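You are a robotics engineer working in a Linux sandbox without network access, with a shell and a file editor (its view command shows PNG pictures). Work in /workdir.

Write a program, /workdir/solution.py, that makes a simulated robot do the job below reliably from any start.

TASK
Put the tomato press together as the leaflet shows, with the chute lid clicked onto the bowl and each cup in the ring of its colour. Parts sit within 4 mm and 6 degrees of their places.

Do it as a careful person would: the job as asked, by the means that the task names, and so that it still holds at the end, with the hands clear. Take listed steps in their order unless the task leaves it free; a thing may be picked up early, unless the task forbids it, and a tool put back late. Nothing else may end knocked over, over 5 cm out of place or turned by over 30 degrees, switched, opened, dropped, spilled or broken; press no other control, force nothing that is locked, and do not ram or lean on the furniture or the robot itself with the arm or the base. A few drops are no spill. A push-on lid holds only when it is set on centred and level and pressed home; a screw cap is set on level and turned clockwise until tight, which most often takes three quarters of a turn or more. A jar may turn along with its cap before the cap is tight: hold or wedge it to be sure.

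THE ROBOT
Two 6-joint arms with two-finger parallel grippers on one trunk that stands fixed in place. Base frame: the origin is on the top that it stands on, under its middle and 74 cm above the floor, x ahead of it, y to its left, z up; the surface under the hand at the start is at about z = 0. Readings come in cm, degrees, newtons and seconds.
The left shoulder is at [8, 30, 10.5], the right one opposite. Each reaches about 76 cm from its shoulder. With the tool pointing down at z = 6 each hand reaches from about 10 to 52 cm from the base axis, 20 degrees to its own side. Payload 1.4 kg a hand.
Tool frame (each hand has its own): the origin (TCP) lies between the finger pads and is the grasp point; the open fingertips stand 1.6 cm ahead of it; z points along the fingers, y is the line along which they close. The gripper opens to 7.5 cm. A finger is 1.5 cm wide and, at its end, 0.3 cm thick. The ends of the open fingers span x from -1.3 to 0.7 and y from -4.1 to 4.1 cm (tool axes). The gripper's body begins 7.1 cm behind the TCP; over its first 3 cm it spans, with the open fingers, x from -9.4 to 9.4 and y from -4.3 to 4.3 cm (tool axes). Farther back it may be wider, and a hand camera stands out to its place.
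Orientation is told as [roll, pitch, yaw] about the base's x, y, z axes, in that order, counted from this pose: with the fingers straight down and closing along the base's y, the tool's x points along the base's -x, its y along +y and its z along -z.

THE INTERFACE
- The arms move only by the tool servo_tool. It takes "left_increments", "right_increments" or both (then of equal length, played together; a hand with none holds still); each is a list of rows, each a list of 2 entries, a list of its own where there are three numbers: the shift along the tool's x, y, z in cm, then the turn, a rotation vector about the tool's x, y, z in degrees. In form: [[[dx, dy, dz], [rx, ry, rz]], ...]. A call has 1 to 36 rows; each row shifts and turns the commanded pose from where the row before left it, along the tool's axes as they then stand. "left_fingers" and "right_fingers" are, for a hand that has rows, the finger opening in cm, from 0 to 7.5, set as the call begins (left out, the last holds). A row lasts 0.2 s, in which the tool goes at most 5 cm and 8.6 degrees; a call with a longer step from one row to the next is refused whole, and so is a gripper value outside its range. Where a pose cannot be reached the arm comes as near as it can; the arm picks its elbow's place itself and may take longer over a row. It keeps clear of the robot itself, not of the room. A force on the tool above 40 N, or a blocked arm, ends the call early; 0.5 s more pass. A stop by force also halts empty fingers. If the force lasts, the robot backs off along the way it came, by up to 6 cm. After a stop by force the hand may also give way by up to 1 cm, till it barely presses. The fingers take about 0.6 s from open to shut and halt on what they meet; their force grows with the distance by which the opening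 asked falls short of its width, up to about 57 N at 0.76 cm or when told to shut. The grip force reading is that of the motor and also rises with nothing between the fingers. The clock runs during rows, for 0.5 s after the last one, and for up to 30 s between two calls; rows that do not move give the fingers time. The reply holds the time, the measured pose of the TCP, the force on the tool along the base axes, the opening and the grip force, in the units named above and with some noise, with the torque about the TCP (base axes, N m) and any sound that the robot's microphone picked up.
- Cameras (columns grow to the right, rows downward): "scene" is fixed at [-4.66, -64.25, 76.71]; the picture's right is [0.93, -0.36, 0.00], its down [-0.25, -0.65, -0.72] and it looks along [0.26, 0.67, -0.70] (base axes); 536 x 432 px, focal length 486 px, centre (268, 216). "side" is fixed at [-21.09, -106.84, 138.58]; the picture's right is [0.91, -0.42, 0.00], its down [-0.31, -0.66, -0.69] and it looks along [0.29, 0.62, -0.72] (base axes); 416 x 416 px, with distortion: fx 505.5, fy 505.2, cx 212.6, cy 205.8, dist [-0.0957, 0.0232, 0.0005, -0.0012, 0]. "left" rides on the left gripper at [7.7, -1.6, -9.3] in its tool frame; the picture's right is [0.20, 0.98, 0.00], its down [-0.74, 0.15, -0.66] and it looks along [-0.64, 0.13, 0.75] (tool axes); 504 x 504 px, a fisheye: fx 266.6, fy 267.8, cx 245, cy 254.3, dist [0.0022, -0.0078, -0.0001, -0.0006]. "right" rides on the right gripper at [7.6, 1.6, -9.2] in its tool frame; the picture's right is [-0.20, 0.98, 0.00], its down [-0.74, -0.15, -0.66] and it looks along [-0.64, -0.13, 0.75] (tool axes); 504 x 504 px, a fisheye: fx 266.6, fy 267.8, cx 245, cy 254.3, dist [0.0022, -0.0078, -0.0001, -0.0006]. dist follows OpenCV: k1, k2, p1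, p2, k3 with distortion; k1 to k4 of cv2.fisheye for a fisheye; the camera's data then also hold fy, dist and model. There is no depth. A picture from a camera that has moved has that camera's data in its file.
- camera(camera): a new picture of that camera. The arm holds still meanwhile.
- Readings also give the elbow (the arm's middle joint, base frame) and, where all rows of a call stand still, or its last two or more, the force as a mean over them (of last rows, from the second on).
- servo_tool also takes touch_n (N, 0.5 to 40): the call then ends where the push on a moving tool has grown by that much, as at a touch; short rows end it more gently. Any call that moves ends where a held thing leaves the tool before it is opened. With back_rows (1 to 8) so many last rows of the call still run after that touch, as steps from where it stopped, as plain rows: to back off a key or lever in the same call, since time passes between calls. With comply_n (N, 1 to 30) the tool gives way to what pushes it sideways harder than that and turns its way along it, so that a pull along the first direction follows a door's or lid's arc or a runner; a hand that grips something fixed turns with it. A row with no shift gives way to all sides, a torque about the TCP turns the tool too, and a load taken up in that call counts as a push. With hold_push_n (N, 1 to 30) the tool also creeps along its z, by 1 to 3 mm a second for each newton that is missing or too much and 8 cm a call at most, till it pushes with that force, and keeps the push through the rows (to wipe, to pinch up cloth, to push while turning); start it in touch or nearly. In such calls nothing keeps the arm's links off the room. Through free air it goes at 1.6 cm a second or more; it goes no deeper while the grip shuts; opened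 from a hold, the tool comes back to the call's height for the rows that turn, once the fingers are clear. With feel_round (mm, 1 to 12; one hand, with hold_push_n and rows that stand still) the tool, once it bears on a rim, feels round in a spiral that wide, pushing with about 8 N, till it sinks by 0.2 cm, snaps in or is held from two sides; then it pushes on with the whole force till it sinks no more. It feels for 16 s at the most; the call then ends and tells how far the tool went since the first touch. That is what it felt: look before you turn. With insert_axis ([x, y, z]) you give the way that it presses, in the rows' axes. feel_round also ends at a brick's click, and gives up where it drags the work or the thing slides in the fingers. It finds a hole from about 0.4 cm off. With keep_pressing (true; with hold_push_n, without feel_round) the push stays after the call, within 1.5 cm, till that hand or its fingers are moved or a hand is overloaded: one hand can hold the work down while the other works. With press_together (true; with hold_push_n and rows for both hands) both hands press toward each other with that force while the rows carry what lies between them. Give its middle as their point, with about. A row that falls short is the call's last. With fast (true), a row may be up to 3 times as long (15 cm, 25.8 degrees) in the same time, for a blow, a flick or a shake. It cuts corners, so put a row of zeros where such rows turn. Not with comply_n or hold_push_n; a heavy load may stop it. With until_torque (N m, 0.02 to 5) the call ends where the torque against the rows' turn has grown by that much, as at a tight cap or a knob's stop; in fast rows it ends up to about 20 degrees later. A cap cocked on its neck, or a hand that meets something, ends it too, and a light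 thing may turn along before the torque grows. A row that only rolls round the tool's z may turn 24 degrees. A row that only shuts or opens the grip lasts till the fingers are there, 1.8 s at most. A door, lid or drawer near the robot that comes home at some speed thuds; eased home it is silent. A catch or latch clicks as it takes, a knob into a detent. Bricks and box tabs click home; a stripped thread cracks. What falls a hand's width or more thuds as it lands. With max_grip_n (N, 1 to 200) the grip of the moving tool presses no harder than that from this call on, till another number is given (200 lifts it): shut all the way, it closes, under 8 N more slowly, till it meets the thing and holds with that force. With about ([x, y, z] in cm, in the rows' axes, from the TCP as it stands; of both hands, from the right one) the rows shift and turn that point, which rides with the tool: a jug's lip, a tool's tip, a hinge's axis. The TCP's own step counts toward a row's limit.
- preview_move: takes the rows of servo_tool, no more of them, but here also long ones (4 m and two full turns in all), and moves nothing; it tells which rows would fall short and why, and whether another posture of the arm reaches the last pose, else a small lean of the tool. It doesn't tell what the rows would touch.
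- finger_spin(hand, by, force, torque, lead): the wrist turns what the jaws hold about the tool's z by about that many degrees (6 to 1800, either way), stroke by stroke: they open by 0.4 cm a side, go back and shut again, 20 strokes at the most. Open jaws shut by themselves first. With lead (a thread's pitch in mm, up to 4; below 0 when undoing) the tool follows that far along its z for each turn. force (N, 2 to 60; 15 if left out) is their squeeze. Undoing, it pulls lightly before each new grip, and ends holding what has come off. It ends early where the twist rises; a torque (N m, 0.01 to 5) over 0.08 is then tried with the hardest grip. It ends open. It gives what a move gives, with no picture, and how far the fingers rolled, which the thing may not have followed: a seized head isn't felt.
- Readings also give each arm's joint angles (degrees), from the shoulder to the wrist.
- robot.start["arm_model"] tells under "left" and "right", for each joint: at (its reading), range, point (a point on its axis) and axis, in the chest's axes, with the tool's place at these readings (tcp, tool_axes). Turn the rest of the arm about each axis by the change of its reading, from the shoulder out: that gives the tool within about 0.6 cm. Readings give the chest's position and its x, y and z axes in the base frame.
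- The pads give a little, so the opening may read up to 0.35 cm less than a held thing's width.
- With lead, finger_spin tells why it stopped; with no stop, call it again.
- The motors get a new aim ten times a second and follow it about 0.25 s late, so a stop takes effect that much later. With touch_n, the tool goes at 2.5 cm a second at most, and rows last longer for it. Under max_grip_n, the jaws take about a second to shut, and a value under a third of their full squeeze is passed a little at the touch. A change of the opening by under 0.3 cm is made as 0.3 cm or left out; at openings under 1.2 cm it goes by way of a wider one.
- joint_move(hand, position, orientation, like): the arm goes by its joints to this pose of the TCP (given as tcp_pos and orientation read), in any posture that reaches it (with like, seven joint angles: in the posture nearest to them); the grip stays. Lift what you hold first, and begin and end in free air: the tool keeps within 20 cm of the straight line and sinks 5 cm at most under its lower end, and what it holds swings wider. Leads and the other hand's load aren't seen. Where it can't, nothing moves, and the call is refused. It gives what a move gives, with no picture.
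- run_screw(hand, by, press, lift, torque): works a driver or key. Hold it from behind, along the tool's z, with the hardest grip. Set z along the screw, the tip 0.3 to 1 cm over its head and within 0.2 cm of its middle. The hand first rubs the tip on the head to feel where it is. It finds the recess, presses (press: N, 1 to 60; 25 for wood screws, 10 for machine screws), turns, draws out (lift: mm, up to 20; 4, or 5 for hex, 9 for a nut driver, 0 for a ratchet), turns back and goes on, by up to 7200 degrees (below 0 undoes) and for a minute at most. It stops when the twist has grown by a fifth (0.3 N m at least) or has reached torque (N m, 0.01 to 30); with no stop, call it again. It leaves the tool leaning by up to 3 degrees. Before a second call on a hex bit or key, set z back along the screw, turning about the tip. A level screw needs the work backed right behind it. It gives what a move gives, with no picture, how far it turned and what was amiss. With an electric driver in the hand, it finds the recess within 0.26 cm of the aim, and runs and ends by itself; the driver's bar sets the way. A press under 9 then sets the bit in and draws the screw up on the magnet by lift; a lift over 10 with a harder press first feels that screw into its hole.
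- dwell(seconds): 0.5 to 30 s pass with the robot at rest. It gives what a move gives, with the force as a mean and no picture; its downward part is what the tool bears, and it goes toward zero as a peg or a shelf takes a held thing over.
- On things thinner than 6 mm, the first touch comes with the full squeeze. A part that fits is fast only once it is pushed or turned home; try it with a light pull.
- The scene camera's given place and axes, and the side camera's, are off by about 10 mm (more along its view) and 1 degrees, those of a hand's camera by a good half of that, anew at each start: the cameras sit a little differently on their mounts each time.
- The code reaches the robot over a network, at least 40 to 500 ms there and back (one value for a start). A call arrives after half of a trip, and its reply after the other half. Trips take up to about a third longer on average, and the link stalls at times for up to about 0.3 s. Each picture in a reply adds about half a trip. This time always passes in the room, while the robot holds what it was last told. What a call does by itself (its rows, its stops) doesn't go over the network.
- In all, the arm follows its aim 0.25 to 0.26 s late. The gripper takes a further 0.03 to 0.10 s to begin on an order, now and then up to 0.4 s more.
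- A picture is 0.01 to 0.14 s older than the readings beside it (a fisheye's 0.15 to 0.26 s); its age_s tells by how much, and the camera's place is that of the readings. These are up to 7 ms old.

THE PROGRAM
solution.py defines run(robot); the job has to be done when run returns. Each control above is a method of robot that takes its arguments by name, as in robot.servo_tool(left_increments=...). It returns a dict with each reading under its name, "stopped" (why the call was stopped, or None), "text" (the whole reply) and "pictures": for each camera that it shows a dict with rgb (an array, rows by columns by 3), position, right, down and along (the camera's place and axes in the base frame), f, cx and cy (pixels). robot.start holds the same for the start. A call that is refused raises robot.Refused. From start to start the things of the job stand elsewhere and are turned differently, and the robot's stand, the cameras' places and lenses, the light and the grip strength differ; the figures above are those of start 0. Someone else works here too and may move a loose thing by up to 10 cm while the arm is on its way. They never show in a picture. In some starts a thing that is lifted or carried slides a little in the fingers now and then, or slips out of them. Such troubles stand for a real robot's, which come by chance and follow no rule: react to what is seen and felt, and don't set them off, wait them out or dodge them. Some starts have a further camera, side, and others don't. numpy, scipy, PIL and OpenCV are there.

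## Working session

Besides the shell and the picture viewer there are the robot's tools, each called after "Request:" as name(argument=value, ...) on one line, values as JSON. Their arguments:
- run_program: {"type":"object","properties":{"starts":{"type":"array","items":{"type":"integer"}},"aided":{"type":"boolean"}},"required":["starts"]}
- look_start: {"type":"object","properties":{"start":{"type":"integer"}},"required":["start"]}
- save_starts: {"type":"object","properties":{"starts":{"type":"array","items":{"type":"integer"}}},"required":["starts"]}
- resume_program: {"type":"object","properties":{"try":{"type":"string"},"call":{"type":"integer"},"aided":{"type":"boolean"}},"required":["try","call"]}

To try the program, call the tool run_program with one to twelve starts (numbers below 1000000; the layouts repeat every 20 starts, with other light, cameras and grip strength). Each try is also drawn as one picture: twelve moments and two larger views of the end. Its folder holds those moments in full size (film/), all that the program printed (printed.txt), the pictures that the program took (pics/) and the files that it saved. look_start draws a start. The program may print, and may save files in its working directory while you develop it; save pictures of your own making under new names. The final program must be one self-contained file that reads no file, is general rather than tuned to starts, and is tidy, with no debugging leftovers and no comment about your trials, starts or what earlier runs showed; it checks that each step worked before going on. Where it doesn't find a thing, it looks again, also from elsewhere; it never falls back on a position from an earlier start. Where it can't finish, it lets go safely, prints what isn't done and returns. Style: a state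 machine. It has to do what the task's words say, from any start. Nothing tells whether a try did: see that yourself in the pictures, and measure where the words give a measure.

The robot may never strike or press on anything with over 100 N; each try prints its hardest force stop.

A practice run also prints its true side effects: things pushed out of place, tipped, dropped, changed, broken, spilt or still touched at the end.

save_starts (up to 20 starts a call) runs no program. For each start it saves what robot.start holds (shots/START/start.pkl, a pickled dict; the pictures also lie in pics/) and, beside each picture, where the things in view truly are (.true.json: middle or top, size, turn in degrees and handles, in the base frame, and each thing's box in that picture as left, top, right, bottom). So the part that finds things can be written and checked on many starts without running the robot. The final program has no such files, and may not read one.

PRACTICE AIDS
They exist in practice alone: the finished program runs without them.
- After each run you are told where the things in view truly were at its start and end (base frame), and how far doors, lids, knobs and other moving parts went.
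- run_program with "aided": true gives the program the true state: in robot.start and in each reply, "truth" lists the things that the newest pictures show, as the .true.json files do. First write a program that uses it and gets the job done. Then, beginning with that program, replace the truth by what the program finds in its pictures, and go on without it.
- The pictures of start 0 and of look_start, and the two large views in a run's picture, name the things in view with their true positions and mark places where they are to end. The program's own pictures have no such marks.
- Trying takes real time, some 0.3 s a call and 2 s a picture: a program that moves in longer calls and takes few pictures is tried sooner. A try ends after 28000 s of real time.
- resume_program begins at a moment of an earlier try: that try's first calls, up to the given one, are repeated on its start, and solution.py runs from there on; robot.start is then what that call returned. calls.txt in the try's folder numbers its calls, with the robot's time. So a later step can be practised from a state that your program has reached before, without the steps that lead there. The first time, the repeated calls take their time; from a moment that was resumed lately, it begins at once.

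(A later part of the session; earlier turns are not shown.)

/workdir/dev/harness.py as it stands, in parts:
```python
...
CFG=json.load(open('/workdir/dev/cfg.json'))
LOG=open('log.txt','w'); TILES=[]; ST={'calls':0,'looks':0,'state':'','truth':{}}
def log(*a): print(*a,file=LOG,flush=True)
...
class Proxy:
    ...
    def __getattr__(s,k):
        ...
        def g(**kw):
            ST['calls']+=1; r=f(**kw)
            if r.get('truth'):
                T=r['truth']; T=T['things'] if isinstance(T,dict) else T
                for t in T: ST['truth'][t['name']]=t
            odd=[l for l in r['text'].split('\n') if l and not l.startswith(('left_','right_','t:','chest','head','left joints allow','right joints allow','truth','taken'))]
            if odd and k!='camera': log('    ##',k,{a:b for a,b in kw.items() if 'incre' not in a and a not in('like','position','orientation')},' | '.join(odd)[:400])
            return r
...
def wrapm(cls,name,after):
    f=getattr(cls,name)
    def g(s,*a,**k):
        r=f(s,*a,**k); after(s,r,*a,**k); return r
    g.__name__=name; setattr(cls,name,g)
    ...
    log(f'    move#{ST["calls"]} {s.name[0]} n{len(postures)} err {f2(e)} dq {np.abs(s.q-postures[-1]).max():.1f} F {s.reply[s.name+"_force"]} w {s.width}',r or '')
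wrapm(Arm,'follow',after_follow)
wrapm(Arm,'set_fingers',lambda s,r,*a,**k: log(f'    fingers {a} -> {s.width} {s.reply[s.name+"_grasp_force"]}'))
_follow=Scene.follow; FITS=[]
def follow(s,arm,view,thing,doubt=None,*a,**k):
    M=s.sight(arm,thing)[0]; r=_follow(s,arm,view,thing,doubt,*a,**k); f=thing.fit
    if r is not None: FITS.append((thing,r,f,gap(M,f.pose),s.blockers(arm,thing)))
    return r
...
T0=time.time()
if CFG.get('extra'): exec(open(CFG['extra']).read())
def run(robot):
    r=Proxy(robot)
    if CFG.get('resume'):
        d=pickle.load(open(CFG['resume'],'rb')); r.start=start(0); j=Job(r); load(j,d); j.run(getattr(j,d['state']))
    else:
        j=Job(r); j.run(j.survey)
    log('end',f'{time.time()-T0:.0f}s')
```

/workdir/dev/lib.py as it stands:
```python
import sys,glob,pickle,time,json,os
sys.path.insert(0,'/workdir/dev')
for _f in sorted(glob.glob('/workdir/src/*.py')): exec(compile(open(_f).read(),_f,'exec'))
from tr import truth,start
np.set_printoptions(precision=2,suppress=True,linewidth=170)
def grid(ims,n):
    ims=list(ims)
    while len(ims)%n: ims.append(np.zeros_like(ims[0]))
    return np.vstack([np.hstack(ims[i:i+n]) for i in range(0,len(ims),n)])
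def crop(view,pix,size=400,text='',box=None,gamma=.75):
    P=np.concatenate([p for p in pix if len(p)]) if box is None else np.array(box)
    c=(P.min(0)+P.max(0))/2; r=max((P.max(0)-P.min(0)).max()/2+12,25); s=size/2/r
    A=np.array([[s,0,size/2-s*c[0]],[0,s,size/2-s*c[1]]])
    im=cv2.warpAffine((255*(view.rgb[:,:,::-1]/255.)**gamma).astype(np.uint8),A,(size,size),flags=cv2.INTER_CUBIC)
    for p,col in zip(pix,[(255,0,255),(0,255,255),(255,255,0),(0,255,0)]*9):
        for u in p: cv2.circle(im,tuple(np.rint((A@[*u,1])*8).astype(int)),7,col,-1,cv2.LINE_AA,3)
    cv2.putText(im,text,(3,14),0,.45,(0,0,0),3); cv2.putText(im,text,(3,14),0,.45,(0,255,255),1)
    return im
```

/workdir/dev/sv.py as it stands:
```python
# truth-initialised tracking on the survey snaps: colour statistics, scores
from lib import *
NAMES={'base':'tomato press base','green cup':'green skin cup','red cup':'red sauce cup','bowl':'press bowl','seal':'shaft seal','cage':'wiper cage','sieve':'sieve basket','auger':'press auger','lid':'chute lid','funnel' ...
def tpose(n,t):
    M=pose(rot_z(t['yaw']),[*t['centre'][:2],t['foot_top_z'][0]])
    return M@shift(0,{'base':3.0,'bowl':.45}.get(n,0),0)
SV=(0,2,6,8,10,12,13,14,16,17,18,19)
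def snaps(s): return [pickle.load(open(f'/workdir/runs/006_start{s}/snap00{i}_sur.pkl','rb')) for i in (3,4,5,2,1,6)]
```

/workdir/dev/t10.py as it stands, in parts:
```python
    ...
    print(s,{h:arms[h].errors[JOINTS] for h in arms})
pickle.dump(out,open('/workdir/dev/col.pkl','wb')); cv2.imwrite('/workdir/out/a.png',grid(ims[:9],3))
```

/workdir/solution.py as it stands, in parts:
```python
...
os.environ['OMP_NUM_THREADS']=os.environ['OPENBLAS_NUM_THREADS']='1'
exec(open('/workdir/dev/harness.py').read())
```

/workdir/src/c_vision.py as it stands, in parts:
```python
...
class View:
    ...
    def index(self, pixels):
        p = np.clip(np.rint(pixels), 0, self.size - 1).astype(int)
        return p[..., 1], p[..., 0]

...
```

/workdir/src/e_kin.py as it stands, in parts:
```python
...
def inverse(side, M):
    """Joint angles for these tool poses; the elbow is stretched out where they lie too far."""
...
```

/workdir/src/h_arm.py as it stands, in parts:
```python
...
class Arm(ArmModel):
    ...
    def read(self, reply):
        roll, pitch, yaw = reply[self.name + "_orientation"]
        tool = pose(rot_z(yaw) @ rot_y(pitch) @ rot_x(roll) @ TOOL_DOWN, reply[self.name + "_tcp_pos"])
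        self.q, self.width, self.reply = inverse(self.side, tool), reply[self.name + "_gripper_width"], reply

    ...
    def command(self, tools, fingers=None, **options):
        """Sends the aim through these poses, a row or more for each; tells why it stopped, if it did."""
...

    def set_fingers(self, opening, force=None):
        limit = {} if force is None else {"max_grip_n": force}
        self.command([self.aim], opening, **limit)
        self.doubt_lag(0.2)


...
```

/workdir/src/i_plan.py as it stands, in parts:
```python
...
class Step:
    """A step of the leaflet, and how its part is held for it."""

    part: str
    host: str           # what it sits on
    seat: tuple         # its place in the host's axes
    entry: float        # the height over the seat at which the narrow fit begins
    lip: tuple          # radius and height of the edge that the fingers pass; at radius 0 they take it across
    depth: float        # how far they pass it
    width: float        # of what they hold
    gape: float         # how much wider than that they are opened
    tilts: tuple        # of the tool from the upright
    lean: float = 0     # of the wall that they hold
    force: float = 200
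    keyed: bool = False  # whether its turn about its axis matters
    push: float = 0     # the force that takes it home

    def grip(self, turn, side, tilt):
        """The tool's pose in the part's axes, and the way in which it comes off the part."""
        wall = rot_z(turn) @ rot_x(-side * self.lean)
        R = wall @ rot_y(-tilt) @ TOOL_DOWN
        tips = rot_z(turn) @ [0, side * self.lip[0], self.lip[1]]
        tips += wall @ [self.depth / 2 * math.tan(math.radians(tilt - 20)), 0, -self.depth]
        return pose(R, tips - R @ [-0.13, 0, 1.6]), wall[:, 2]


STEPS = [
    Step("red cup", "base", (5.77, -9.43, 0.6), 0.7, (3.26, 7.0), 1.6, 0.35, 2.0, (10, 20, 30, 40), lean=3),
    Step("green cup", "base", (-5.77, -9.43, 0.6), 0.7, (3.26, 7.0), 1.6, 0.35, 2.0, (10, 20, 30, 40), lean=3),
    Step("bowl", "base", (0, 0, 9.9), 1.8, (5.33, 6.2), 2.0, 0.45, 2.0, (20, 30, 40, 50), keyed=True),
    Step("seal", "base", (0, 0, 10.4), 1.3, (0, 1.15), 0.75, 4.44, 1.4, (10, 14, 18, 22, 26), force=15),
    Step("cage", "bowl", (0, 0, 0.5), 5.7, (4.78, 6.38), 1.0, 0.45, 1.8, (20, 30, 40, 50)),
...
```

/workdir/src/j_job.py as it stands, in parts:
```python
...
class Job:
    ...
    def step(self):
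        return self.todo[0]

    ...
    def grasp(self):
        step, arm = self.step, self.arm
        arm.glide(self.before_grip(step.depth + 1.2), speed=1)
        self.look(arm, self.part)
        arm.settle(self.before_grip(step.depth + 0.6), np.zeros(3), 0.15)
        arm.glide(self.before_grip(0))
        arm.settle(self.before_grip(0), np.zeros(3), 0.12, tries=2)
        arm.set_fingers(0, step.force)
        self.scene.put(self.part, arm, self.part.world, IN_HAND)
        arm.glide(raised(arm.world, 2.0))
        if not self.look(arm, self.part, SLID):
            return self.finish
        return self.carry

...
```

```bash
cd /workdir/runs/009_start2; cat log.txt | cut -c1-230; tail -3 calls.txt | cut -c1-200
```

```text
survey #0 red cup 0s
    move#1 l n18 err -0.12 -0.04 0.13 dq 0.4 F [1.7, -1.3, 3.3] w 7.5 
    move#3 r n18 err -0.13 0.05 0.07 dq 0.7 F [1.9, 0.7, 3.8] w 7.5 
    move#5 l n2 err 0.09 -0.08 -0.18 dq 0.6 F [0.3, 3.7, 2.0] w 7.5 
    move#7 r n2 err 0.05 0.04 -0.14 dq 0.3 F [0.1, -1.9, 2.9] w 7.5 
  found ['green cup', 'red cup', 'base', 'bowl', 'funnel', 'lid', 'sieve', 'cage', 'pusher', 'auger', 'seal', 'green tray']
choose #8 red cup 50s
    move#9 l n6 err -0.30 0.08 0.10 dq 1.0 F [1.1, -3.6, 0.4] w 7.5 
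  plan right tilt 10 drop 0 cost 2.7
reach #9 red cup 67s
    move#10 r n11 err 0.07 0.05 -0.06 dq 0.4 F [-0.4, 0.8, 2.6] w 2.34 
  look1#11 r True red cup 0.75/151 d0.58 a0.7; green cup 0.75/161 d0.36 a0.4; funnel 0.54/25 d0.37 a0.2; lid 0.68/158 d0.27 a0.1; auger 0.64/96 d0.14 a0.2
     truth 29.95 -13.31 3.90 [0.4, 7.4] tilt 0 yaw -6.0 | est 29.95 -13.04 3.80
grasp #11 red cup 75s
    move#12 r n3 err 0.09 -0.01 -0.04 dq 0.3 F [0.7, -2.3, 2.8] w 2.34 
  look2#13 r True red cup 0.76/150 d0.19 a0.3; green cup 0.75/166 d0.08 a0.2; funnel 0.57/25 d0.12 a0.1; lid 0.67/144 d0.07 a0.2; auger 0.61/94 d0.09 a0.2
     truth 29.95 -13.31 3.90 [0.4, 7.4] tilt 0 yaw -6.0 | est 29.92 -13.04 3.82
    move#14 r n2 err 0.11 0.09 0.08 dq 0.3 F [2.3, -0.5, 3.0] w 2.34 
    move#15 r n5 err 0.05 -0.03 -0.01 dq 0.1 F [-0.4, 2.1, 2.3] w 2.34 
    fingers (0, 200) -> 0.36 57.1
    move#17 r n5 err -0.31 -0.04 -0.09 dq 0.4 F [-0.6, 0.5, -3.5] w 0.36 
  look3#18 r True red cup 0.77/121 d0.06 a1.2; green cup 0.74/166 d0.08 a0.2; lid 0.69/152 d0.09 a0.2; auger 0.58/56 d0.02 a0.1
     inhand 0.03 0.05 0.07 1.15 -0.56 0.25 | off seat 24.18 -3.94 1.69 tilt 1.6 yaw -120.3
     truth 29.94 -13.51 5.90 [2.2, 9.5] tilt 2 yaw -5.0 | est 29.89 -13.29 5.79
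carry #18 red cup 95s
    move#19 r n31 err -0.29 0.29 0.04 dq 0.9 F [-0.4, 0.6, 1.9] w 0.36 
  look4#20 r True red cup 0.78/121 d0.11 a0.4; green cup 0.85/48 d0.85 a0.4; base 0.77/328 d0.11 a0.7; pusher 0.76/62 d0.28 a0.1; seal 0.62/40 d0.09 a0.1
     inhand 0.10 0.04 0.10 1.26 -0.80 0.25 | off seat -0.09 -1.06 2.60 tilt 1.0 yaw -39.4
     truth 5.49 -10.50 6.80 [3.2, 10.4] tilt 1 yaw 76.0 | est 5.62 -10.49 6.70
insert #20 red cup 111s
    move#21 r n4 err 0.10 -0.05 0.04 dq 0.3 F [-1.0, 0.6, 2.6] w 0.36 
    move#22 r n3 err 0.06 0.08 0.13 dq 0.3 F [1.8, 0.0, 2.8] w 0.36 
  look5#23 r True red cup 0.78/121 d0.09 a0.2; green cup 0.85/43 d0.20 a0.1; base 0.76/341 d0.22 a0.3; pusher 0.74/63 d0.10 a0.1; seal 0.62/39 d0.04 a0.0
     inhand 0.13 0.02 0.12 1.19 -0.89 0.25 | off seat 0.02 0.16 1.60 tilt 0.3 yaw -40.2
     truth 5.68 -9.21 5.70 [2.2, 9.3] tilt 1 yaw 75.0 | est 5.77 -9.28 5.70
    move#24 r n2 err 0.11 -0.12 -0.13 dq 0.3 F [3.1, 3.9, 0.8] w 0.36 
    move#25 r n2 err -0.09 -0.13 -0.09 dq 0.2 F [-1.9, -3.0, -2.0] w 0.36 
    move#26 r n2 err 0.03 -0.02 -0.10 dq 0.2 F [-0.1, -1.2, -2.4] w 0.36 
    move#27 r n5 err -0.02 -0.02 0.02 dq 0.2 F [0.0, -0.2, 3.2] w 0.36 
  look6#28 r True red cup 0.76/96 d0.03 a0.0; green cup 0.78/27 d0.05 a0.1; base 0.77/346 d0.07 a0.1; pusher 0.74/65 d0.07 a0.1; seal 0.65/37 d0.05 a0.1
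     inhand 0.14 0.01 0.13 1.18 -0.89 0.24 | off seat 0.07 -0.07 -0.12 tilt 0.2 yaw -39.9
     truth 5.77 -9.42 4.00 [0.5, 7.5] tilt 0 yaw 75.0 | est 5.84 -9.49 3.98
release #28 red cup 129s
    fingers (1.15,) -> 1.16 0.0
    move#30 r n5 err 0.02 -0.13 -0.24 dq 0.5 F [1.0, -0.2, -2.9] w 1.16 
    move#31 r n4 err 0.01 -0.19 -0.26 dq 0.4 F [-0.3, -0.8, -2.8] w 1.16 
  look7#32 r True red cup 0.72/120 d0.22 a0.3; green cup 0.83/56 d0.09 a0.1; base 0.73/337 d0.04 a0.3; seal 0.62/40 d0.02 a0.0
     off seat 0.08 -0.09 -0.08 tilt 0.3 yaw -39.9
     truth 5.77 -9.42 4.00 [0.5, 7.5] tilt 0 yaw 75.0 | est 5.85 -9.50 4.02
choose #32 green cup 136s
  plan right tilt 20 drop 0 cost 2.6
reach #32 green cup 142s
    move#33 r n19 err 0.07 0.11 0.08 dq 0.3 F [2.8, 2.4, 2.0] w 2.36 
  look8#34 r True green cup 0.78/152 d0.30 a0.4; red cup 0.75/124 d0.04 a0.2; base 0.73/314 d0.03 a0.2; lid 0.61/80 d0.11 a0.0
     truth 18.78 -9.73 3.90 [0.4, 7.4] tilt 0 yaw 110.0 | est 18.71 -9.68 3.94
grasp #34 green cup 153s
    move#35 r n4 err 0.00 0.08 0.03 dq 0.2 F [-0.3, 1.3, 2.4] w 2.36 
  look9#36 r True green cup 0.80/146 d0.04 a0.1; red cup 0.79/130 d0.02 a0.2; base 0.74/325 d0.05 a0.1; lid 0.64/56 d0.06 a0.1
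     truth 18.78 -9.73 3.90 [0.4, 7.4] tilt 0 yaw 110.0 | est 18.71 -9.68 3.93
    move#37 r n3 err -0.00 -0.06 -0.04 dq 0.2 F [-0.8, 1.0, 2.7] w 2.36 
    move#38 r n5 err 0.02 0.02 0.07 dq 0.2 F [-0.2, 1.1, 2.5] w 2.36 
    fingers (0, 200) -> 0.36 56.7
    move#40 r n5 err -0.05 -0.05 -0.03 dq 0.1 F [-0.9, 0.3, -3.4] w 0.36 
  look10#41 r True green cup 0.82/128 d0.18 a0.7; red cup 0.79/130 d0.07 a0.1; base 0.73/326 d0.05 a0.2; lid 0.49/19 d0.06 a0.1 MISS
     inhand 0.25 0.02 -0.10 0.75 -0.56 0.12 | off seat 24.57 -0.49 1.75 tilt 0.9 yaw -79.5
     truth 18.76 -10.03 5.90 [2.3, 9.5] tilt 1 yaw 106.0 | est 18.74 -9.92 5.85
carry #41 green cup 168s
    move#42 r n28 err -0.27 0.12 0.14 dq 0.4 F [-0.5, 0.8, 1.8] w 0.36 
  look11#43 r True green cup 0.71/127 d0.08 a0.1; red cup 0.91/41 d0.23 a0.5; base 0.77/286 d0.24 a0.7; cage 0.38/14 d0.06 a0.0 MISS; pusher 0.79/86 d0.09 a0.2; seal 0.70/55 d0.03 a0.0
     inhand 0.27 -0.02 -0.08 0.67 -0.58 0.12 | off seat -0.12 -0.42 3.12 tilt 0.4 yaw -20.8
     truth -5.99 -9.80 7.30 [3.8, 10.8] tilt 1 yaw 165.0 | est -5.89 -9.87 7.22
insert #43 green cup 181s
    move#44 r n4 err 0.28 -0.10 0.19 dq 0.4 F [-1.0, -0.3, 1.7] w 0.36 
    move#45 r n2 err 0.07 -0.04 0.09 dq 0.1 F [0.3, -1.8, 2.1] w 0.36 
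    move#46 r n3 err 0.06 -0.06 0.01 dq 0.2 F [0.3, 0.0, 1.7] w 0.36 
  look12#47 r True green cup 0.71/127 d0.10 a0.1; red cup 0.88/37 d0.20 a0.3; base 0.78/292 d0.20 a0.3; pusher 0.83/89 d0.09 a0.1; seal 0.72/55 d0.04 a0.0
     inhand 0.31 -0.03 -0.07 0.66 -0.65 0.12 | off seat 0.19 0.16 1.40 tilt 0.2 yaw -21.6
     truth -5.74 -9.11 5.50 [2.0, 9.1] tilt 0 yaw 164.0 | est -5.60 -9.27 5.50
    move#48 r n2 err -0.04 -0.05 -0.04 dq 0.2 F [2.2, 2.9, 1.5] w 0.36 
    move#49 r n2 err 0.11 0.03 0.06 dq 0.1 F [-3.4, -6.1, -2.1] w 0.36 
    move#50 r n2 err 0.01 -0.00 0.01 dq 0.1 F [0.7, 0.9, 1.2] w 0.36 
    move#51 r n6 err 0.04 0.02 0.06 dq 0.2 F [-0.3, -0.3, 2.8] w 0.36 
  look13#52 r True green cup 0.72/101 d0.09 a0.1; red cup 0.97/16 d0.08 a0.0; base 0.80/270 d0.13 a0.2; pusher 0.82/91 d0.05 a0.1; seal 0.70/55 d0.03 a0.0
     inhand 0.33 -0.04 -0.06 0.65 -0.71 0.12 | off seat -0.07 -0.09 -0.08 tilt 0.1 yaw -21.2
     truth -5.96 -9.40 4.10 [0.6, 7.6] tilt 0 yaw 164.0 | est -5.83 -9.52 4.02
release #52 green cup 200s
    fingers (1.15,) -> 1.16 0.0
    move#54 r n5 err -0.01 -0.02 -0.23 dq 0.5 F [0.6, -1.2, -3.4] w 1.16 
    move#55 r n3 err 0.13 -0.02 -0.01 dq 0.2 F [-1.1, -0.9, -1.9] w 1.16 
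  look14#56 r True green cup 0.72/128 d0.29 a0.8; red cup 0.89/43 d0.09 a0.2; base 0.77/301 d0.11 a0.3; cage 0.51/103 d0.06 a0.0; pusher 0.78/86 d0.03 a0.1; seal 0.71/56 d0.02 a0.0
     off seat 0.06 -0.25 0.02 tilt 0.6 yaw -21.2
     truth -5.96 -9.40 4.00 [0.5, 7.5] tilt 0 yaw 164.0 | est -5.74 -9.66 4.12
choose #56 bowl 208s
    move#57 r n35 err -0.15 0.16 0.10 dq 1.0 F [2.9, -0.7, 3.9] w 1.16 
  plan left tilt 30 drop 0 cost 3.0
reach #57 bowl 217s
    move#58 l n14 err -0.14 0.16 0.16 dq 0.6 F [0.7, -1.4, 2.8] w 2.43 
  look15#59 l True bowl 0.81/283 d0.20 a0.2; cage 0.63/263 d0.15 a0.1
     truth -36.70 3.98 3.50 [0.4, 6.6] tilt 0 yaw 0.0 | est -36.77 3.80 3.44
grasp #59 bowl 223s
    move#60 l n4 err 0.10 0.13 -0.08 dq 0.4 F [4.8, 1.8, 1.1] w 2.43 
  look16#61 l True bowl 0.80/259 d0.07 a0.2; cage 0.59/206 d0.04 a0.1
     truth -36.70 3.98 3.50 [0.4, 6.6] tilt 0 yaw 0.0 | est -36.78 3.79 3.43
    move#62 l n2 err 0.02 -0.01 -0.08 dq 0.3 F [3.4, 1.3, 1.8] w 2.43 
    move#63 l n6 err -0.08 -0.02 0.21 dq 0.4 F [-0.4, -0.5, 1.5] w 2.43 
    fingers (0, 200) -> 0.3 56.4
    move#65 l n5 err -0.34 -0.16 -0.58 dq 0.7 F [-0.1, -0.2, -5.2] w 0.29 
  look17#66 l True bowl 0.75/225 d0.29 a1.2; cage 0.57/96 d0.08 a0.3
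     inhand -0.08 -0.23 -0.22 -1.10 -0.62 -2.45 | off seat -36.61 3.51 -8.10 tilt 2.5 yaw -1.5
     truth -36.64 3.37 5.00 [1.5, 8.5] tilt 2 yaw -2.0 | est -36.70 3.17 4.92
carry #66 bowl 236s
    move#67 l n29 err -0.22 0.38 -0.18 dq 0.6 F [-4.8, 6.3, -7.3] w 0.29 
  look18#68 l True bowl 0.75/227 d0.02 a0.2; red cup 0.67/23 d0.27 a0.2; base 0.75/92 d0.24 a0.3; cage 0.78/203 d0.05 a0.0
     inhand -0.07 -0.23 -0.22 -1.03 -0.65 -2.57 | off seat -0.32 -0.42 6.86 tilt 1.3 yaw -0.1
     truth -0.25 -0.78 19.90 [16.6, 23.1] tilt 1 yaw -1.0 | est -0.26 -0.84 19.87
insert #68 bowl 246s
    move#69 l n3 err -0.08 0.17 -0.56 dq 0.8 F [5.3, -6.3, 2.8] w 0.29 
    move#70 l n2 err -0.09 0.02 0.11 dq 0.4 F [4.5, -3.7, 2.6] w 0.29 
    move#71 l n8 err -0.06 0.11 -0.35 dq 0.3 F [4.5, -5.7, 2.1] w 0.29 
  look19#72 l True bowl 0.76/227 d0.01 a0.1; red cup 0.72/30 d0.21 a0.2; base 0.83/113 d0.20 a0.3; cage 0.79/222 d0.13 a0.1
     inhand -0.07 -0.23 -0.21 -0.99 -0.68 -2.56 | off seat -0.02 -0.17 2.03 tilt 0.5 yaw -0.1
     truth 0.07 -0.50 15.10 [11.9, 18.2] tilt 1 yaw -1.0 | est 0.01 -0.60 15.04
    move#73 l n2 err -0.08 0.13 -0.25 dq 0.4 F [4.2, -4.5, 1.2] w 0.29 
    move#74 l n2 err -0.10 -0.04 -0.08 dq 0.2 F [1.8, -1.4, -1.8] w 0.29 
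    move#75 l n2 err -0.05 0.03 -0.11 dq 0.2 F [1.0, -1.8, -2.7] w 0.29 
    move#76 l n2 err -0.08 -0.02 -0.09 dq 0.2 F [-0.4, 0.8, -2.6] w 0.29 
    move#77 l n6 err -0.06 0.06 -0.10 dq 0.1 F [4.9, -5.2, 1.6] w 0.29 
    move#78 l n3 err -0.12 0.03 0.14 dq 0.5 F [4.1, -4.2, 3.6] w 0.29 
  look20#79 l True bowl 0.76/227 d0.01 a0.0; red cup 0.77/31 d0.03 a0.1; base 0.78/140 d0.06 a0.2; cage 0.80/228 d0.03 a0.1
     inhand -0.07 -0.23 -0.21 -0.98 -0.68 -2.59 | off seat -0.02 -0.07 0.08 tilt 0.4 yaw -0.1
     truth -0.02 -0.39 13.10 [10.0, 16.3] tilt 0 yaw -1.0 | est -0.04 -0.54 13.08
release #79 bowl 268s
    fingers (1.25,) -> 1.29 0.1
    move#81 l n6 err 0.23 -0.16 0.48 dq 1.4 F [-4.0, 4.9, -4.1] w 1.29 
    move#82 l n6 err 0.18 -0.11 0.98 dq 1.0 F [-4.2, 4.2, -5.0] w 1.29 
  look21#83 l True bowl 0.79/233 d0.09 a0.5; base 0.73/92 d0.18 a0.2
     off seat 0.05 -0.03 0.09 tilt 0.6 yaw -1.1
     truth -0.02 -0.39 13.10 [10.0, 16.2] tilt 0 yaw -1.0 | est 0.01 -0.47 13.09
choose #83 seal 276s
  plan left tilt 22 drop 0.3 cost 13.9
reach #83 seal 277s
    move#84 l n22 err 0.36 -0.26 0.26 dq 0.9 F [-0.7, -1.1, 2.2] w 5.83 
  look22#85 l True seal 0.81/106 d0.42 a0.2; base 0.79/117 d0.12 a0.1; sieve 0.72/120 d0.19 a0.1; cage 0.69/327 d0.09 a0.1; pusher 0.77/109 d0.21 a0.3
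     truth -20.27 -6.09 1.00 [0.4, 1.6] tilt 0 yaw 178.0 | est -20.34 -6.15 0.85
grasp #85 seal 286s
    move#86 l n4 err 0.29 -0.18 0.17 dq 0.4 F [-0.7, -1.7, 2.8] w 5.83 
  look23#87 l True seal 0.79/105 d0.04 a0.0; base 0.92/87 d0.04 a0.0; sieve 0.74/103 d0.05 a0.1; cage 0.67/264 d0.03 a0.2; pusher 0.76/100 d0.11 a0.1
     truth -20.27 -6.09 1.00 [0.4, 1.6] tilt 0 yaw 178.0 | est -20.34 -6.16 0.86
    move#88 l n3 err 0.08 -0.10 0.04 dq 0.6 F [0.8, 1.8, 2.9] w 5.83 
    move#89 l n4 err 0.09 -0.01 0.08 dq 0.2 F [-0.7, -0.7, 2.2] w 5.83 
    fingers (0, 15) -> 2.77 10.4
    move#91 l n5 err -0.15 0.09 0.05 dq 0.4 F [0.0, 0.7, -3.4] w 2.77 
  look24#92 l False seal 0.36/83 d0.10 a2.2 MISS; base 0.93/74 d0.05 a0.1; sieve 0.72/98 d0.08 a0.1; cage 0.66/273 d0.02 a0.1; pusher 0.77/107 d0.09 a0.1
     inhand -0.05 0.12 -0.01 0.21 0.08 -0.18 | off seat -20.45 -6.34 -8.16 tilt 0.1 yaw -121.3
     truth -20.48 -6.28 3.00 [2.4, 3.6] tilt 1 yaw 178.0 | est -20.45 -6.34 2.84
finish #92 seal 305s
end 305s
90 216.9 s servo_tool
91 218.8 s servo_tool
92 219.0 s camera
```

```bash
cd /workdir; cat > dev/lk.py <<'E'
import sys,cv2,numpy as np,glob
# lk.py run n1 n2 ... [-b x0 y0 x1 y1] [-s size] [-c cols]
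a=sys.argv[1:]; box=(130,60,880,690); size=520; cols=3
def opt(k,n):
    if k in a: i=a.index(k); v=list(map(int,a[i+1:i+1+n])); del a[i:i+1+n]; return v
box=opt('-b',4) or box; size=(opt('-s',1) or [size])[0]; cols=(opt('-c',1) or [cols])[0]
d=sorted(glob.glob(f'/workdir/runs/{a[0]}*'))[0]; ims=[]
for n in a[1:]:
    im=cv2.imread(f'{d}/look{int(n):03d}.jpg'); t=im[:34,:330].copy(); im=im[box[1]:box[3],box[0]:box[2]]
    im=cv2.resize(im,(size,int(size*im.shape[0]/im.shape[1])),interpolation=cv2.INTER_AREA)[::-1,::-1].copy(); t=cv2.resize(t,None,fx=.6,fy=.6); im[:t.shape[0],:t.shape[1]]=t; ims.append(im)
cols=min(cols,len(ims))
while len(ims)%cols: ims.append(ims[0]*0)
cv2.imwrite('/workdir/out/a.png',np.vstack([np.hstack(ims[i:i+cols]) for i in range(0,len(ims),cols)]))
E
python dev/lk.py 009 5 18 20 21 23 24
```

```text
(no output)
```

View /workdir/out/a.png

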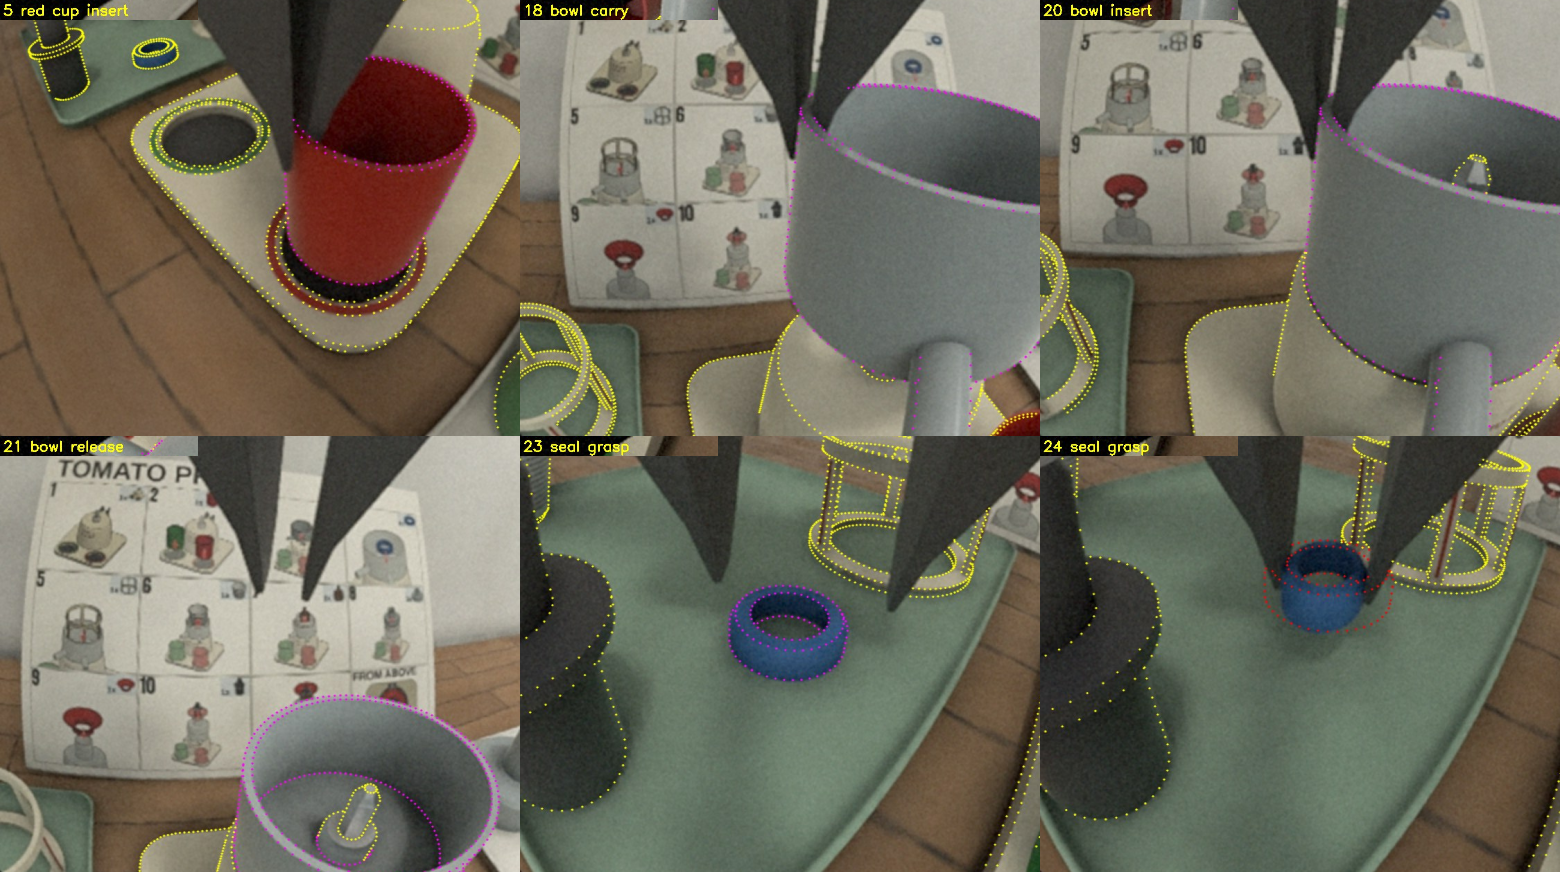

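```bash
cd /workdir; python - <<'E'
p='src/i_plan.py'; s=open(p).read()
s=s.replace("    force: float = 200\n","    shut: float = 0     # the opening asked for to hold it\n").replace("force=15","shut=4.2").replace("-9.43, 0.6), 0.7","-9.43, 0.5), 0.8")
open(p,'w').write(s)
p='src/j_job.py'; s=open(p).read()
s=s.replace("arm.set_fingers(0, step.force)","arm.set_fingers(step.shut)")
open(p,'w').write(s)
p='src/h_arm.py'; s=open(p).read()
s=s.replace('''    def set_fingers(self, opening, force=None):
        limit = {} if force is None else {"max_grip_n": force}
        self.command([self.aim], opening, **limit)
''','''    def set_fingers(self, opening):
        self.command([self.aim], opening)
''')
open(p,'w').write(s)
p='dev/harness.py'; s=open(p).read()
s=s.replace("ST['calls']+=1; r=f(**kw)","ST['calls']+=1; t0=time.time(); r=f(**kw); TM[k]=TM.get(k,0)+time.time()-t0; TM['n'+k]=TM.get('n'+k,0)+1; TM['rows']=TM.get('rows',0)+sum(len(v) for a,v in kw.items() if 'incre' in a)")
s=s.replace("LOG=open(","TM={}; LOG=open(")
s=s.replace("""    log('end',f'{time.time()-T0:.0f}s')""","""    log('end',f'{time.time()-T0:.0f}s',{k:round(v) for k,v in TM.items()},'cpu',round(time.process_time()))""")
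open(p,'w').write(s)
E
echo '{"resume":"/workdir/runs/009_start2/state085_grasp.pkl","until":"cage"}' > dev/cfg.json
```

```text
(no output)
```

Request:
resume_program(try="009_start2", call=85, aided=true)

```text
start 2: the program ran to its end; ended at 249 s after 23 calls; force stops 0; side effects: none; picture: runs/010_start2/film.png
truly, at the start (base frame, cm): tomato press base middle [33.2, -1.2, 7.5], turned -86.0 degrees; green skin cup middle [27.8, -20.4, 3.9], turned 24.0 degrees; red sauce cup middle [25.0, -31.8, 3.9], turned -92.0 degrees; press bowl middle [37.6, 35.9, 3.5], turned -86.0 degrees; shaft seal middle [28.7, 18.8, 1.0], turned 92.0 degrees; wiper cage middle [39.4, 20.4, 3.6], turned -86.0 degrees; sieve basket middle [21.1, 39.3, 4.2], turned -156.0 degrees; press auger middle [27.6, -42.5, 4.1], turned 72.0 degrees; feed funnel middle [42.5, -44.1, 2.2], turned 13.0 degrees; tomato pusher middle [19.9, 18.9, 4.4], turned -151.0 degrees; chute lid middle [40.6, -25.0, 4.7], turned -92.0 degrees; white drying tray middle [33.5, -32.1, 0.6], turned -92.0 degrees; green drying tray middle [31.9, 28.3, 0.6], turned -86.0 degrees; press leaflet middle [60.1, -0.1, 13.3], turned -90.0 degrees
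truly, at the end (base frame, cm): tomato press base middle [33.2, -1.2, 7.5], turned -86.0 degrees; green skin cup middle [26.4, 4.3, 4.0], turned 78.0 degrees; red sauce cup middle [27.2, -7.4, 4.0], turned -11.0 degrees; press bowl middle [35.8, -1.0, 13.1], turned -87.0 degrees; shaft seal middle [36.2, -1.0, 11.1], turned 18.0 degrees; wiper cage middle [39.4, 20.4, 3.6], turned -86.0 degrees; sieve basket middle [21.1, 39.3, 4.2], turned -156.0 degrees; press auger middle [27.6, -42.5, 4.1], turned 72.0 degrees; feed funnel middle [42.5, -44.1, 2.2], turned 13.0 degrees; tomato pusher middle [19.9, 18.9, 4.4], turned -151.0 degrees; chute lid middle [40.6, -25.0, 4.7], turned -92.0 degrees; press leaflet middle [60.1, -0.1, 13.3], turned -90.0 degrees; white drying tray middle [33.5, -32.1, 0.6], turned -92.0 degrees; green drying tray middle [31.9, 28.3, 0.6], turned -86.0 degrees
```

```bash
cd /workdir/runs; d=$(ls -d 0* | tail -1); echo $d; cat $d/log.txt | cut -c1-230
```

```text
010_start2
grasp #85 seal 200s
    move#86 l n4 err 0.28 -0.18 0.10 dq 0.6 F [-1.7, -1.2, 2.1] w 5.83 
  look23#87 l True seal 0.78/105 d0.03 a0.1; base 0.93/87 d0.05 a0.0; sieve 0.72/102 d0.06 a0.1; cage 0.64/265 d0.03 a0.1; pusher 0.74/100 d0.09 a0.1
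     truth -20.27 -6.09 1.00 [0.4, 1.6] tilt 0 yaw 178.0 | est -20.34 -6.16 0.86
    move#88 l n3 err 0.17 -0.16 0.15 dq 0.5 F [-0.6, -0.1, 3.1] w 5.83 
    move#89 l n2 err -0.08 0.13 -0.04 dq 0.2 F [-0.8, 0.2, -0.3] w 5.83 
    move#90 l n2 err -0.09 -0.02 -0.06 dq 0.1 F [-3.9, 2.9, -1.3] w 5.83 
    move#91 l n4 err -0.03 0.04 0.03 dq 0.2 F [-0.4, -0.9, 2.9] w 5.83 
    fingers (4.2,) -> 4.2 0.1
    move#93 l n5 err -0.08 0.04 0.04 dq 0.4 F [0.6, -1.4, -3.6] w 4.22 
  look24#94 l True seal 0.62/90 d0.38 a0.6; base 0.94/79 d0.07 a0.1; sieve 0.72/99 d0.11 a0.1; cage 0.66/254 d0.05 a0.1; pusher 0.77/105 d0.10 a0.1
     inhand -0.09 -0.23 -0.15 -0.53 0.17 0.02 | off seat -20.57 -6.03 -8.29 tilt 0.9 yaw -121.2
     truth -20.37 -6.19 3.00 [2.4, 3.6] tilt 0 yaw 178.0 | est -20.57 -6.04 2.71
carry #94 seal 220s
    move#95 l n29 err -0.09 0.13 0.19 dq 0.4 F [-5.3, 6.2, -5.9] w 4.22 
  look25#96 l True seal 0.59/90 d0.04 a0.1; green cup 0.71/22 d0.19 a0.1; red cup 0.61/102 d0.35 a0.5; base 0.75/198 d0.21 a0.1; bowl 0.74/265 d0.09 a0.5
     inhand -0.10 -0.25 -0.17 -0.62 0.16 0.02 | off seat -0.18 0.05 7.05 tilt 0.2 yaw 166.0
     truth -0.40 -0.16 18.30 [17.7, 19.0] tilt 1 yaw 105.0 | est -0.18 0.04 18.05
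insert #96 seal 231s
    move#97 l n3 err 0.12 0.05 -0.38 dq 0.4 F [6.9, -6.2, 3.9] w 4.22 
    move#98 l n7 err 0.09 -0.04 -0.22 dq 0.7 F [7.3, -6.2, 3.5] w 4.33 
  look26#99 l True seal 0.73/26 d0.05 a0.0; green cup 0.81/31 d0.17 a0.0; red cup 0.73/115 d0.19 a0.2; base 0.78/202 d0.17 a0.1; bowl 0.72/237 d0.05 a0.2; cage 0.76/82 d0.07 a0.0
     inhand -0.10 -0.24 -0.15 -0.58 0.14 0.02 | off seat 0.12 0.16 1.74 tilt 0.4 yaw 165.4
     truth -0.20 -0.08 12.90 [12.3, 13.6] tilt 1 yaw 104.0 | est 0.12 0.16 12.74
    move#100 l n2 err 0.14 -0.08 -0.14 dq 0.8 F [6.5, -5.8, 2.7] w 4.33 
    move#101 l n2 err 0.03 0.02 -0.05 dq 0.4 F [5.9, -5.9, 2.2] w 4.33 
    move#102 l n6 err 0.21 -0.16 0.41 dq 0.5 F [4.8, -4.7, 2.6] w 4.33 
    move#103 l n3 err 0.17 -0.16 0.25 dq 0.5 F [2.0, -2.8, 2.4] w 4.33 
  look27#104 l None green cup 0.86/31 d0.08 a0.0; red cup 0.75/111 d0.04 a0.2; base 0.79/194 d0.09 a0.2; bowl 0.70/219 d0.03 a0.2; lid 0.63/52 d0.05 a0.0; cage 0.77/48 d0.05 a0.1
     inhand -0.10 -0.24 -0.15 -0.58 0.14 0.02 | off seat 0.22 0.19 0.48 tilt 1.1 yaw 165.2
     truth -0.10 -0.09 11.70 [11.1, 12.3] tilt 0 yaw 104.0 | est 0.21 0.18 11.48
release #104 seal 257s
    fingers (5.24,) -> 5.24 0.2
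    move#106 l n4 err -0.05 0.15 -0.34 dq 1.1 F [-3.4, 3.0, -2.9] w 5.24 
    move#107 l n7 err -0.06 0.21 0.40 dq 1.4 F [-5.9, 6.0, -4.3] w 5.24 
  look28#108 l True seal 0.76/55 d0.13 a1.7; green cup 0.66/21 d0.17 a0.1; red cup 0.67/94 d0.05 a0.1; base 0.76/202 d0.05 a0.2; bowl 0.71/286 d0.10 a0.1
     off seat 0.02 -0.03 -0.02 tilt 1.6 yaw 165.2
     truth 0.01 0.01 11.10 [10.5, 11.7] tilt 0 yaw 104.0 | est 0.03 -0.01 10.98
choose #108 cage 269s
end 269s {'servo_tool': 51, 'nservo_tool': 17, 'rows': 100, 'camera': 10, 'ncamera': 6} cpu 10
```

```bash
cd /workdir; python - <<'E'
p='dev/harness.py'; s=open(p).read()
s=s.replace("wrapm(Arm,'follow',after_follow)","""wrapm(Arm,'follow',after_follow)
_ll=Arm.learn_lag
def ll(s,sense,short,noise):
    print(json.dumps(dict(c=ST['calls'],arm=s.name,sense=sense.tolist(),short=short.tolist(),noise=noise,lag=(inverse(s.side,s.aim)-s.q).tolist(),est=s.lag.tolist(),q=s.q.tolist(),held=ST.get('held'))),file=LAGS,flush=True); _ll(s,sense,short,noise)
Arm.learn_lag=ll; LAGS=open('lags.jsonl','w')
wrapm(Scene,'put',lambda s,r,t,h,*a: ST.update(held=t.name if isinstance(h,Arm) else None))""")
s=s.replace("def run(robot):\n","def run(robot):\n    global T0; T0=time.time()\n")
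open(p,'w').write(s)
E
echo '{"resume":"/workdir/runs/010_start2/state108_choose.pkl"}' > dev/cfg.json; tail -2 runs/010_start2/calls.txt
```

```text
107 248.5 s servo_tool
108 248.7 s camera
```

Request:
resume_program(try="010_start2", call=108, aided=true)

```text
start 2: the program crashed; ended at 441 s after 88 calls; force stops 0; side effects: press lid is still touched; picture: runs/011_start2/film.png
truly, at the start (base frame, cm): tomato press base middle [33.2, -1.2, 7.5], turned -86.0 degrees; green skin cup middle [27.8, -20.4, 3.9], turned 24.0 degrees; red sauce cup middle [25.0, -31.8, 3.9], turned -92.0 degrees; press bowl middle [37.6, 35.9, 3.5], turned -86.0 degrees; shaft seal middle [28.7, 18.8, 1.0], turned 92.0 degrees; wiper cage middle [39.4, 20.4, 3.6], turned -86.0 degrees; sieve basket middle [21.1, 39.3, 4.2], turned -156.0 degrees; press auger middle [27.6, -42.5, 4.1], turned 72.0 degrees; feed funnel middle [42.5, -44.1, 2.2], turned 13.0 degrees; tomato pusher middle [19.9, 18.9, 4.4], turned -151.0 degrees; chute lid middle [40.6, -25.0, 4.7], turned -92.0 degrees; white drying tray middle [33.5, -32.1, 0.6], turned -92.0 degrees; green drying tray middle [31.9, 28.3, 0.6], turned -86.0 degrees; press leaflet middle [60.1, -0.1, 13.3], turned -90.0 degrees
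truly, at the end (base frame, cm): tomato press base middle [33.2, -1.2, 7.5], turned -86.0 degrees; green skin cup middle [26.4, 4.3, 4.0], turned 78.0 degrees; red sauce cup middle [27.2, -7.4, 4.0], turned -11.0 degrees; press bowl middle [35.7, -1.0, 13.1], turned -87.0 degrees; shaft seal middle [36.1, -1.0, 11.1], turned 18.0 degrees; wiper cage middle [36.2, -1.1, 13.7], turned -116.0 degrees; sieve basket middle [36.2, -1.0, 14.3], turned 169.0 degrees; press auger middle [36.2, -1.0, 17.9], turned 110.0 degrees; feed funnel middle [42.5, -44.1, 2.2], turned 13.0 degrees; tomato pusher middle [19.9, 18.9, 4.4], turned -151.0 degrees; chute lid middle [38.7, -5.7, 27.7], turned -58.0 degrees; green drying tray middle [31.9, 28.3, 0.6], turned -86.0 degrees; press leaflet middle [60.1, -0.1, 13.3], turned -90.0 degrees; white drying tray middle [33.5, -32.1, 0.6], turned -92.0 degrees
Traceback (most recent call last):
  File "/workdir/src/h_arm.py", line 104, in align_aim
    self.read(self.robot.joint_move(hand=self.name, position=tool[:3, 3].tolist(),
              ~~~~~~~~~~~~~~~~~~~~~^^^^^^^^^^^^^^^^^^^^^^^^^^^^^^^^^^^^^^^^^^^^^^^
  File "<string>", line 15, in g
Refused: it found no way there; nothing moved

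During handling of the above exception, another exception occurred:

Traceback (most recent call last):
  File "<string>", line 91, in run
  File "/workdir/src/j_job.py", line 22, in run
    state = state()
  File "<string>", line 79, in g
  File "/workdir/src/j_job.py", line 138, in carry
    self.go(arm, arm.posture_for(self.tool_over_seat(hover_height(self.scene, step))))
    ~~~~~~~^^^^^^^^^^^^^^^^^^^^^^^^^^^^^^^^^^^^^^^^^^^^^^^^^^^^^^^^^^^^^^^^^^^^^^^^^^^
  File "/workdir/src/j_job.py", line 49, in go
    arm.travel(way, fingers=opening)
    ~~~~~~~~~~^^^^^^^^^^^^^^^^^^^^^^
  File "/workdir/src/h_arm.py", line 97, in travel
    self.align_aim(way[-1])
    ~~~~~~~~~~~~~~^^^^^^^^^
  File "/workdir/src/h_arm.py", line 107, in align_aim
    raise Stopped(str(refusal))
<run_path>.Stopped: it found no way there; nothing moved
```

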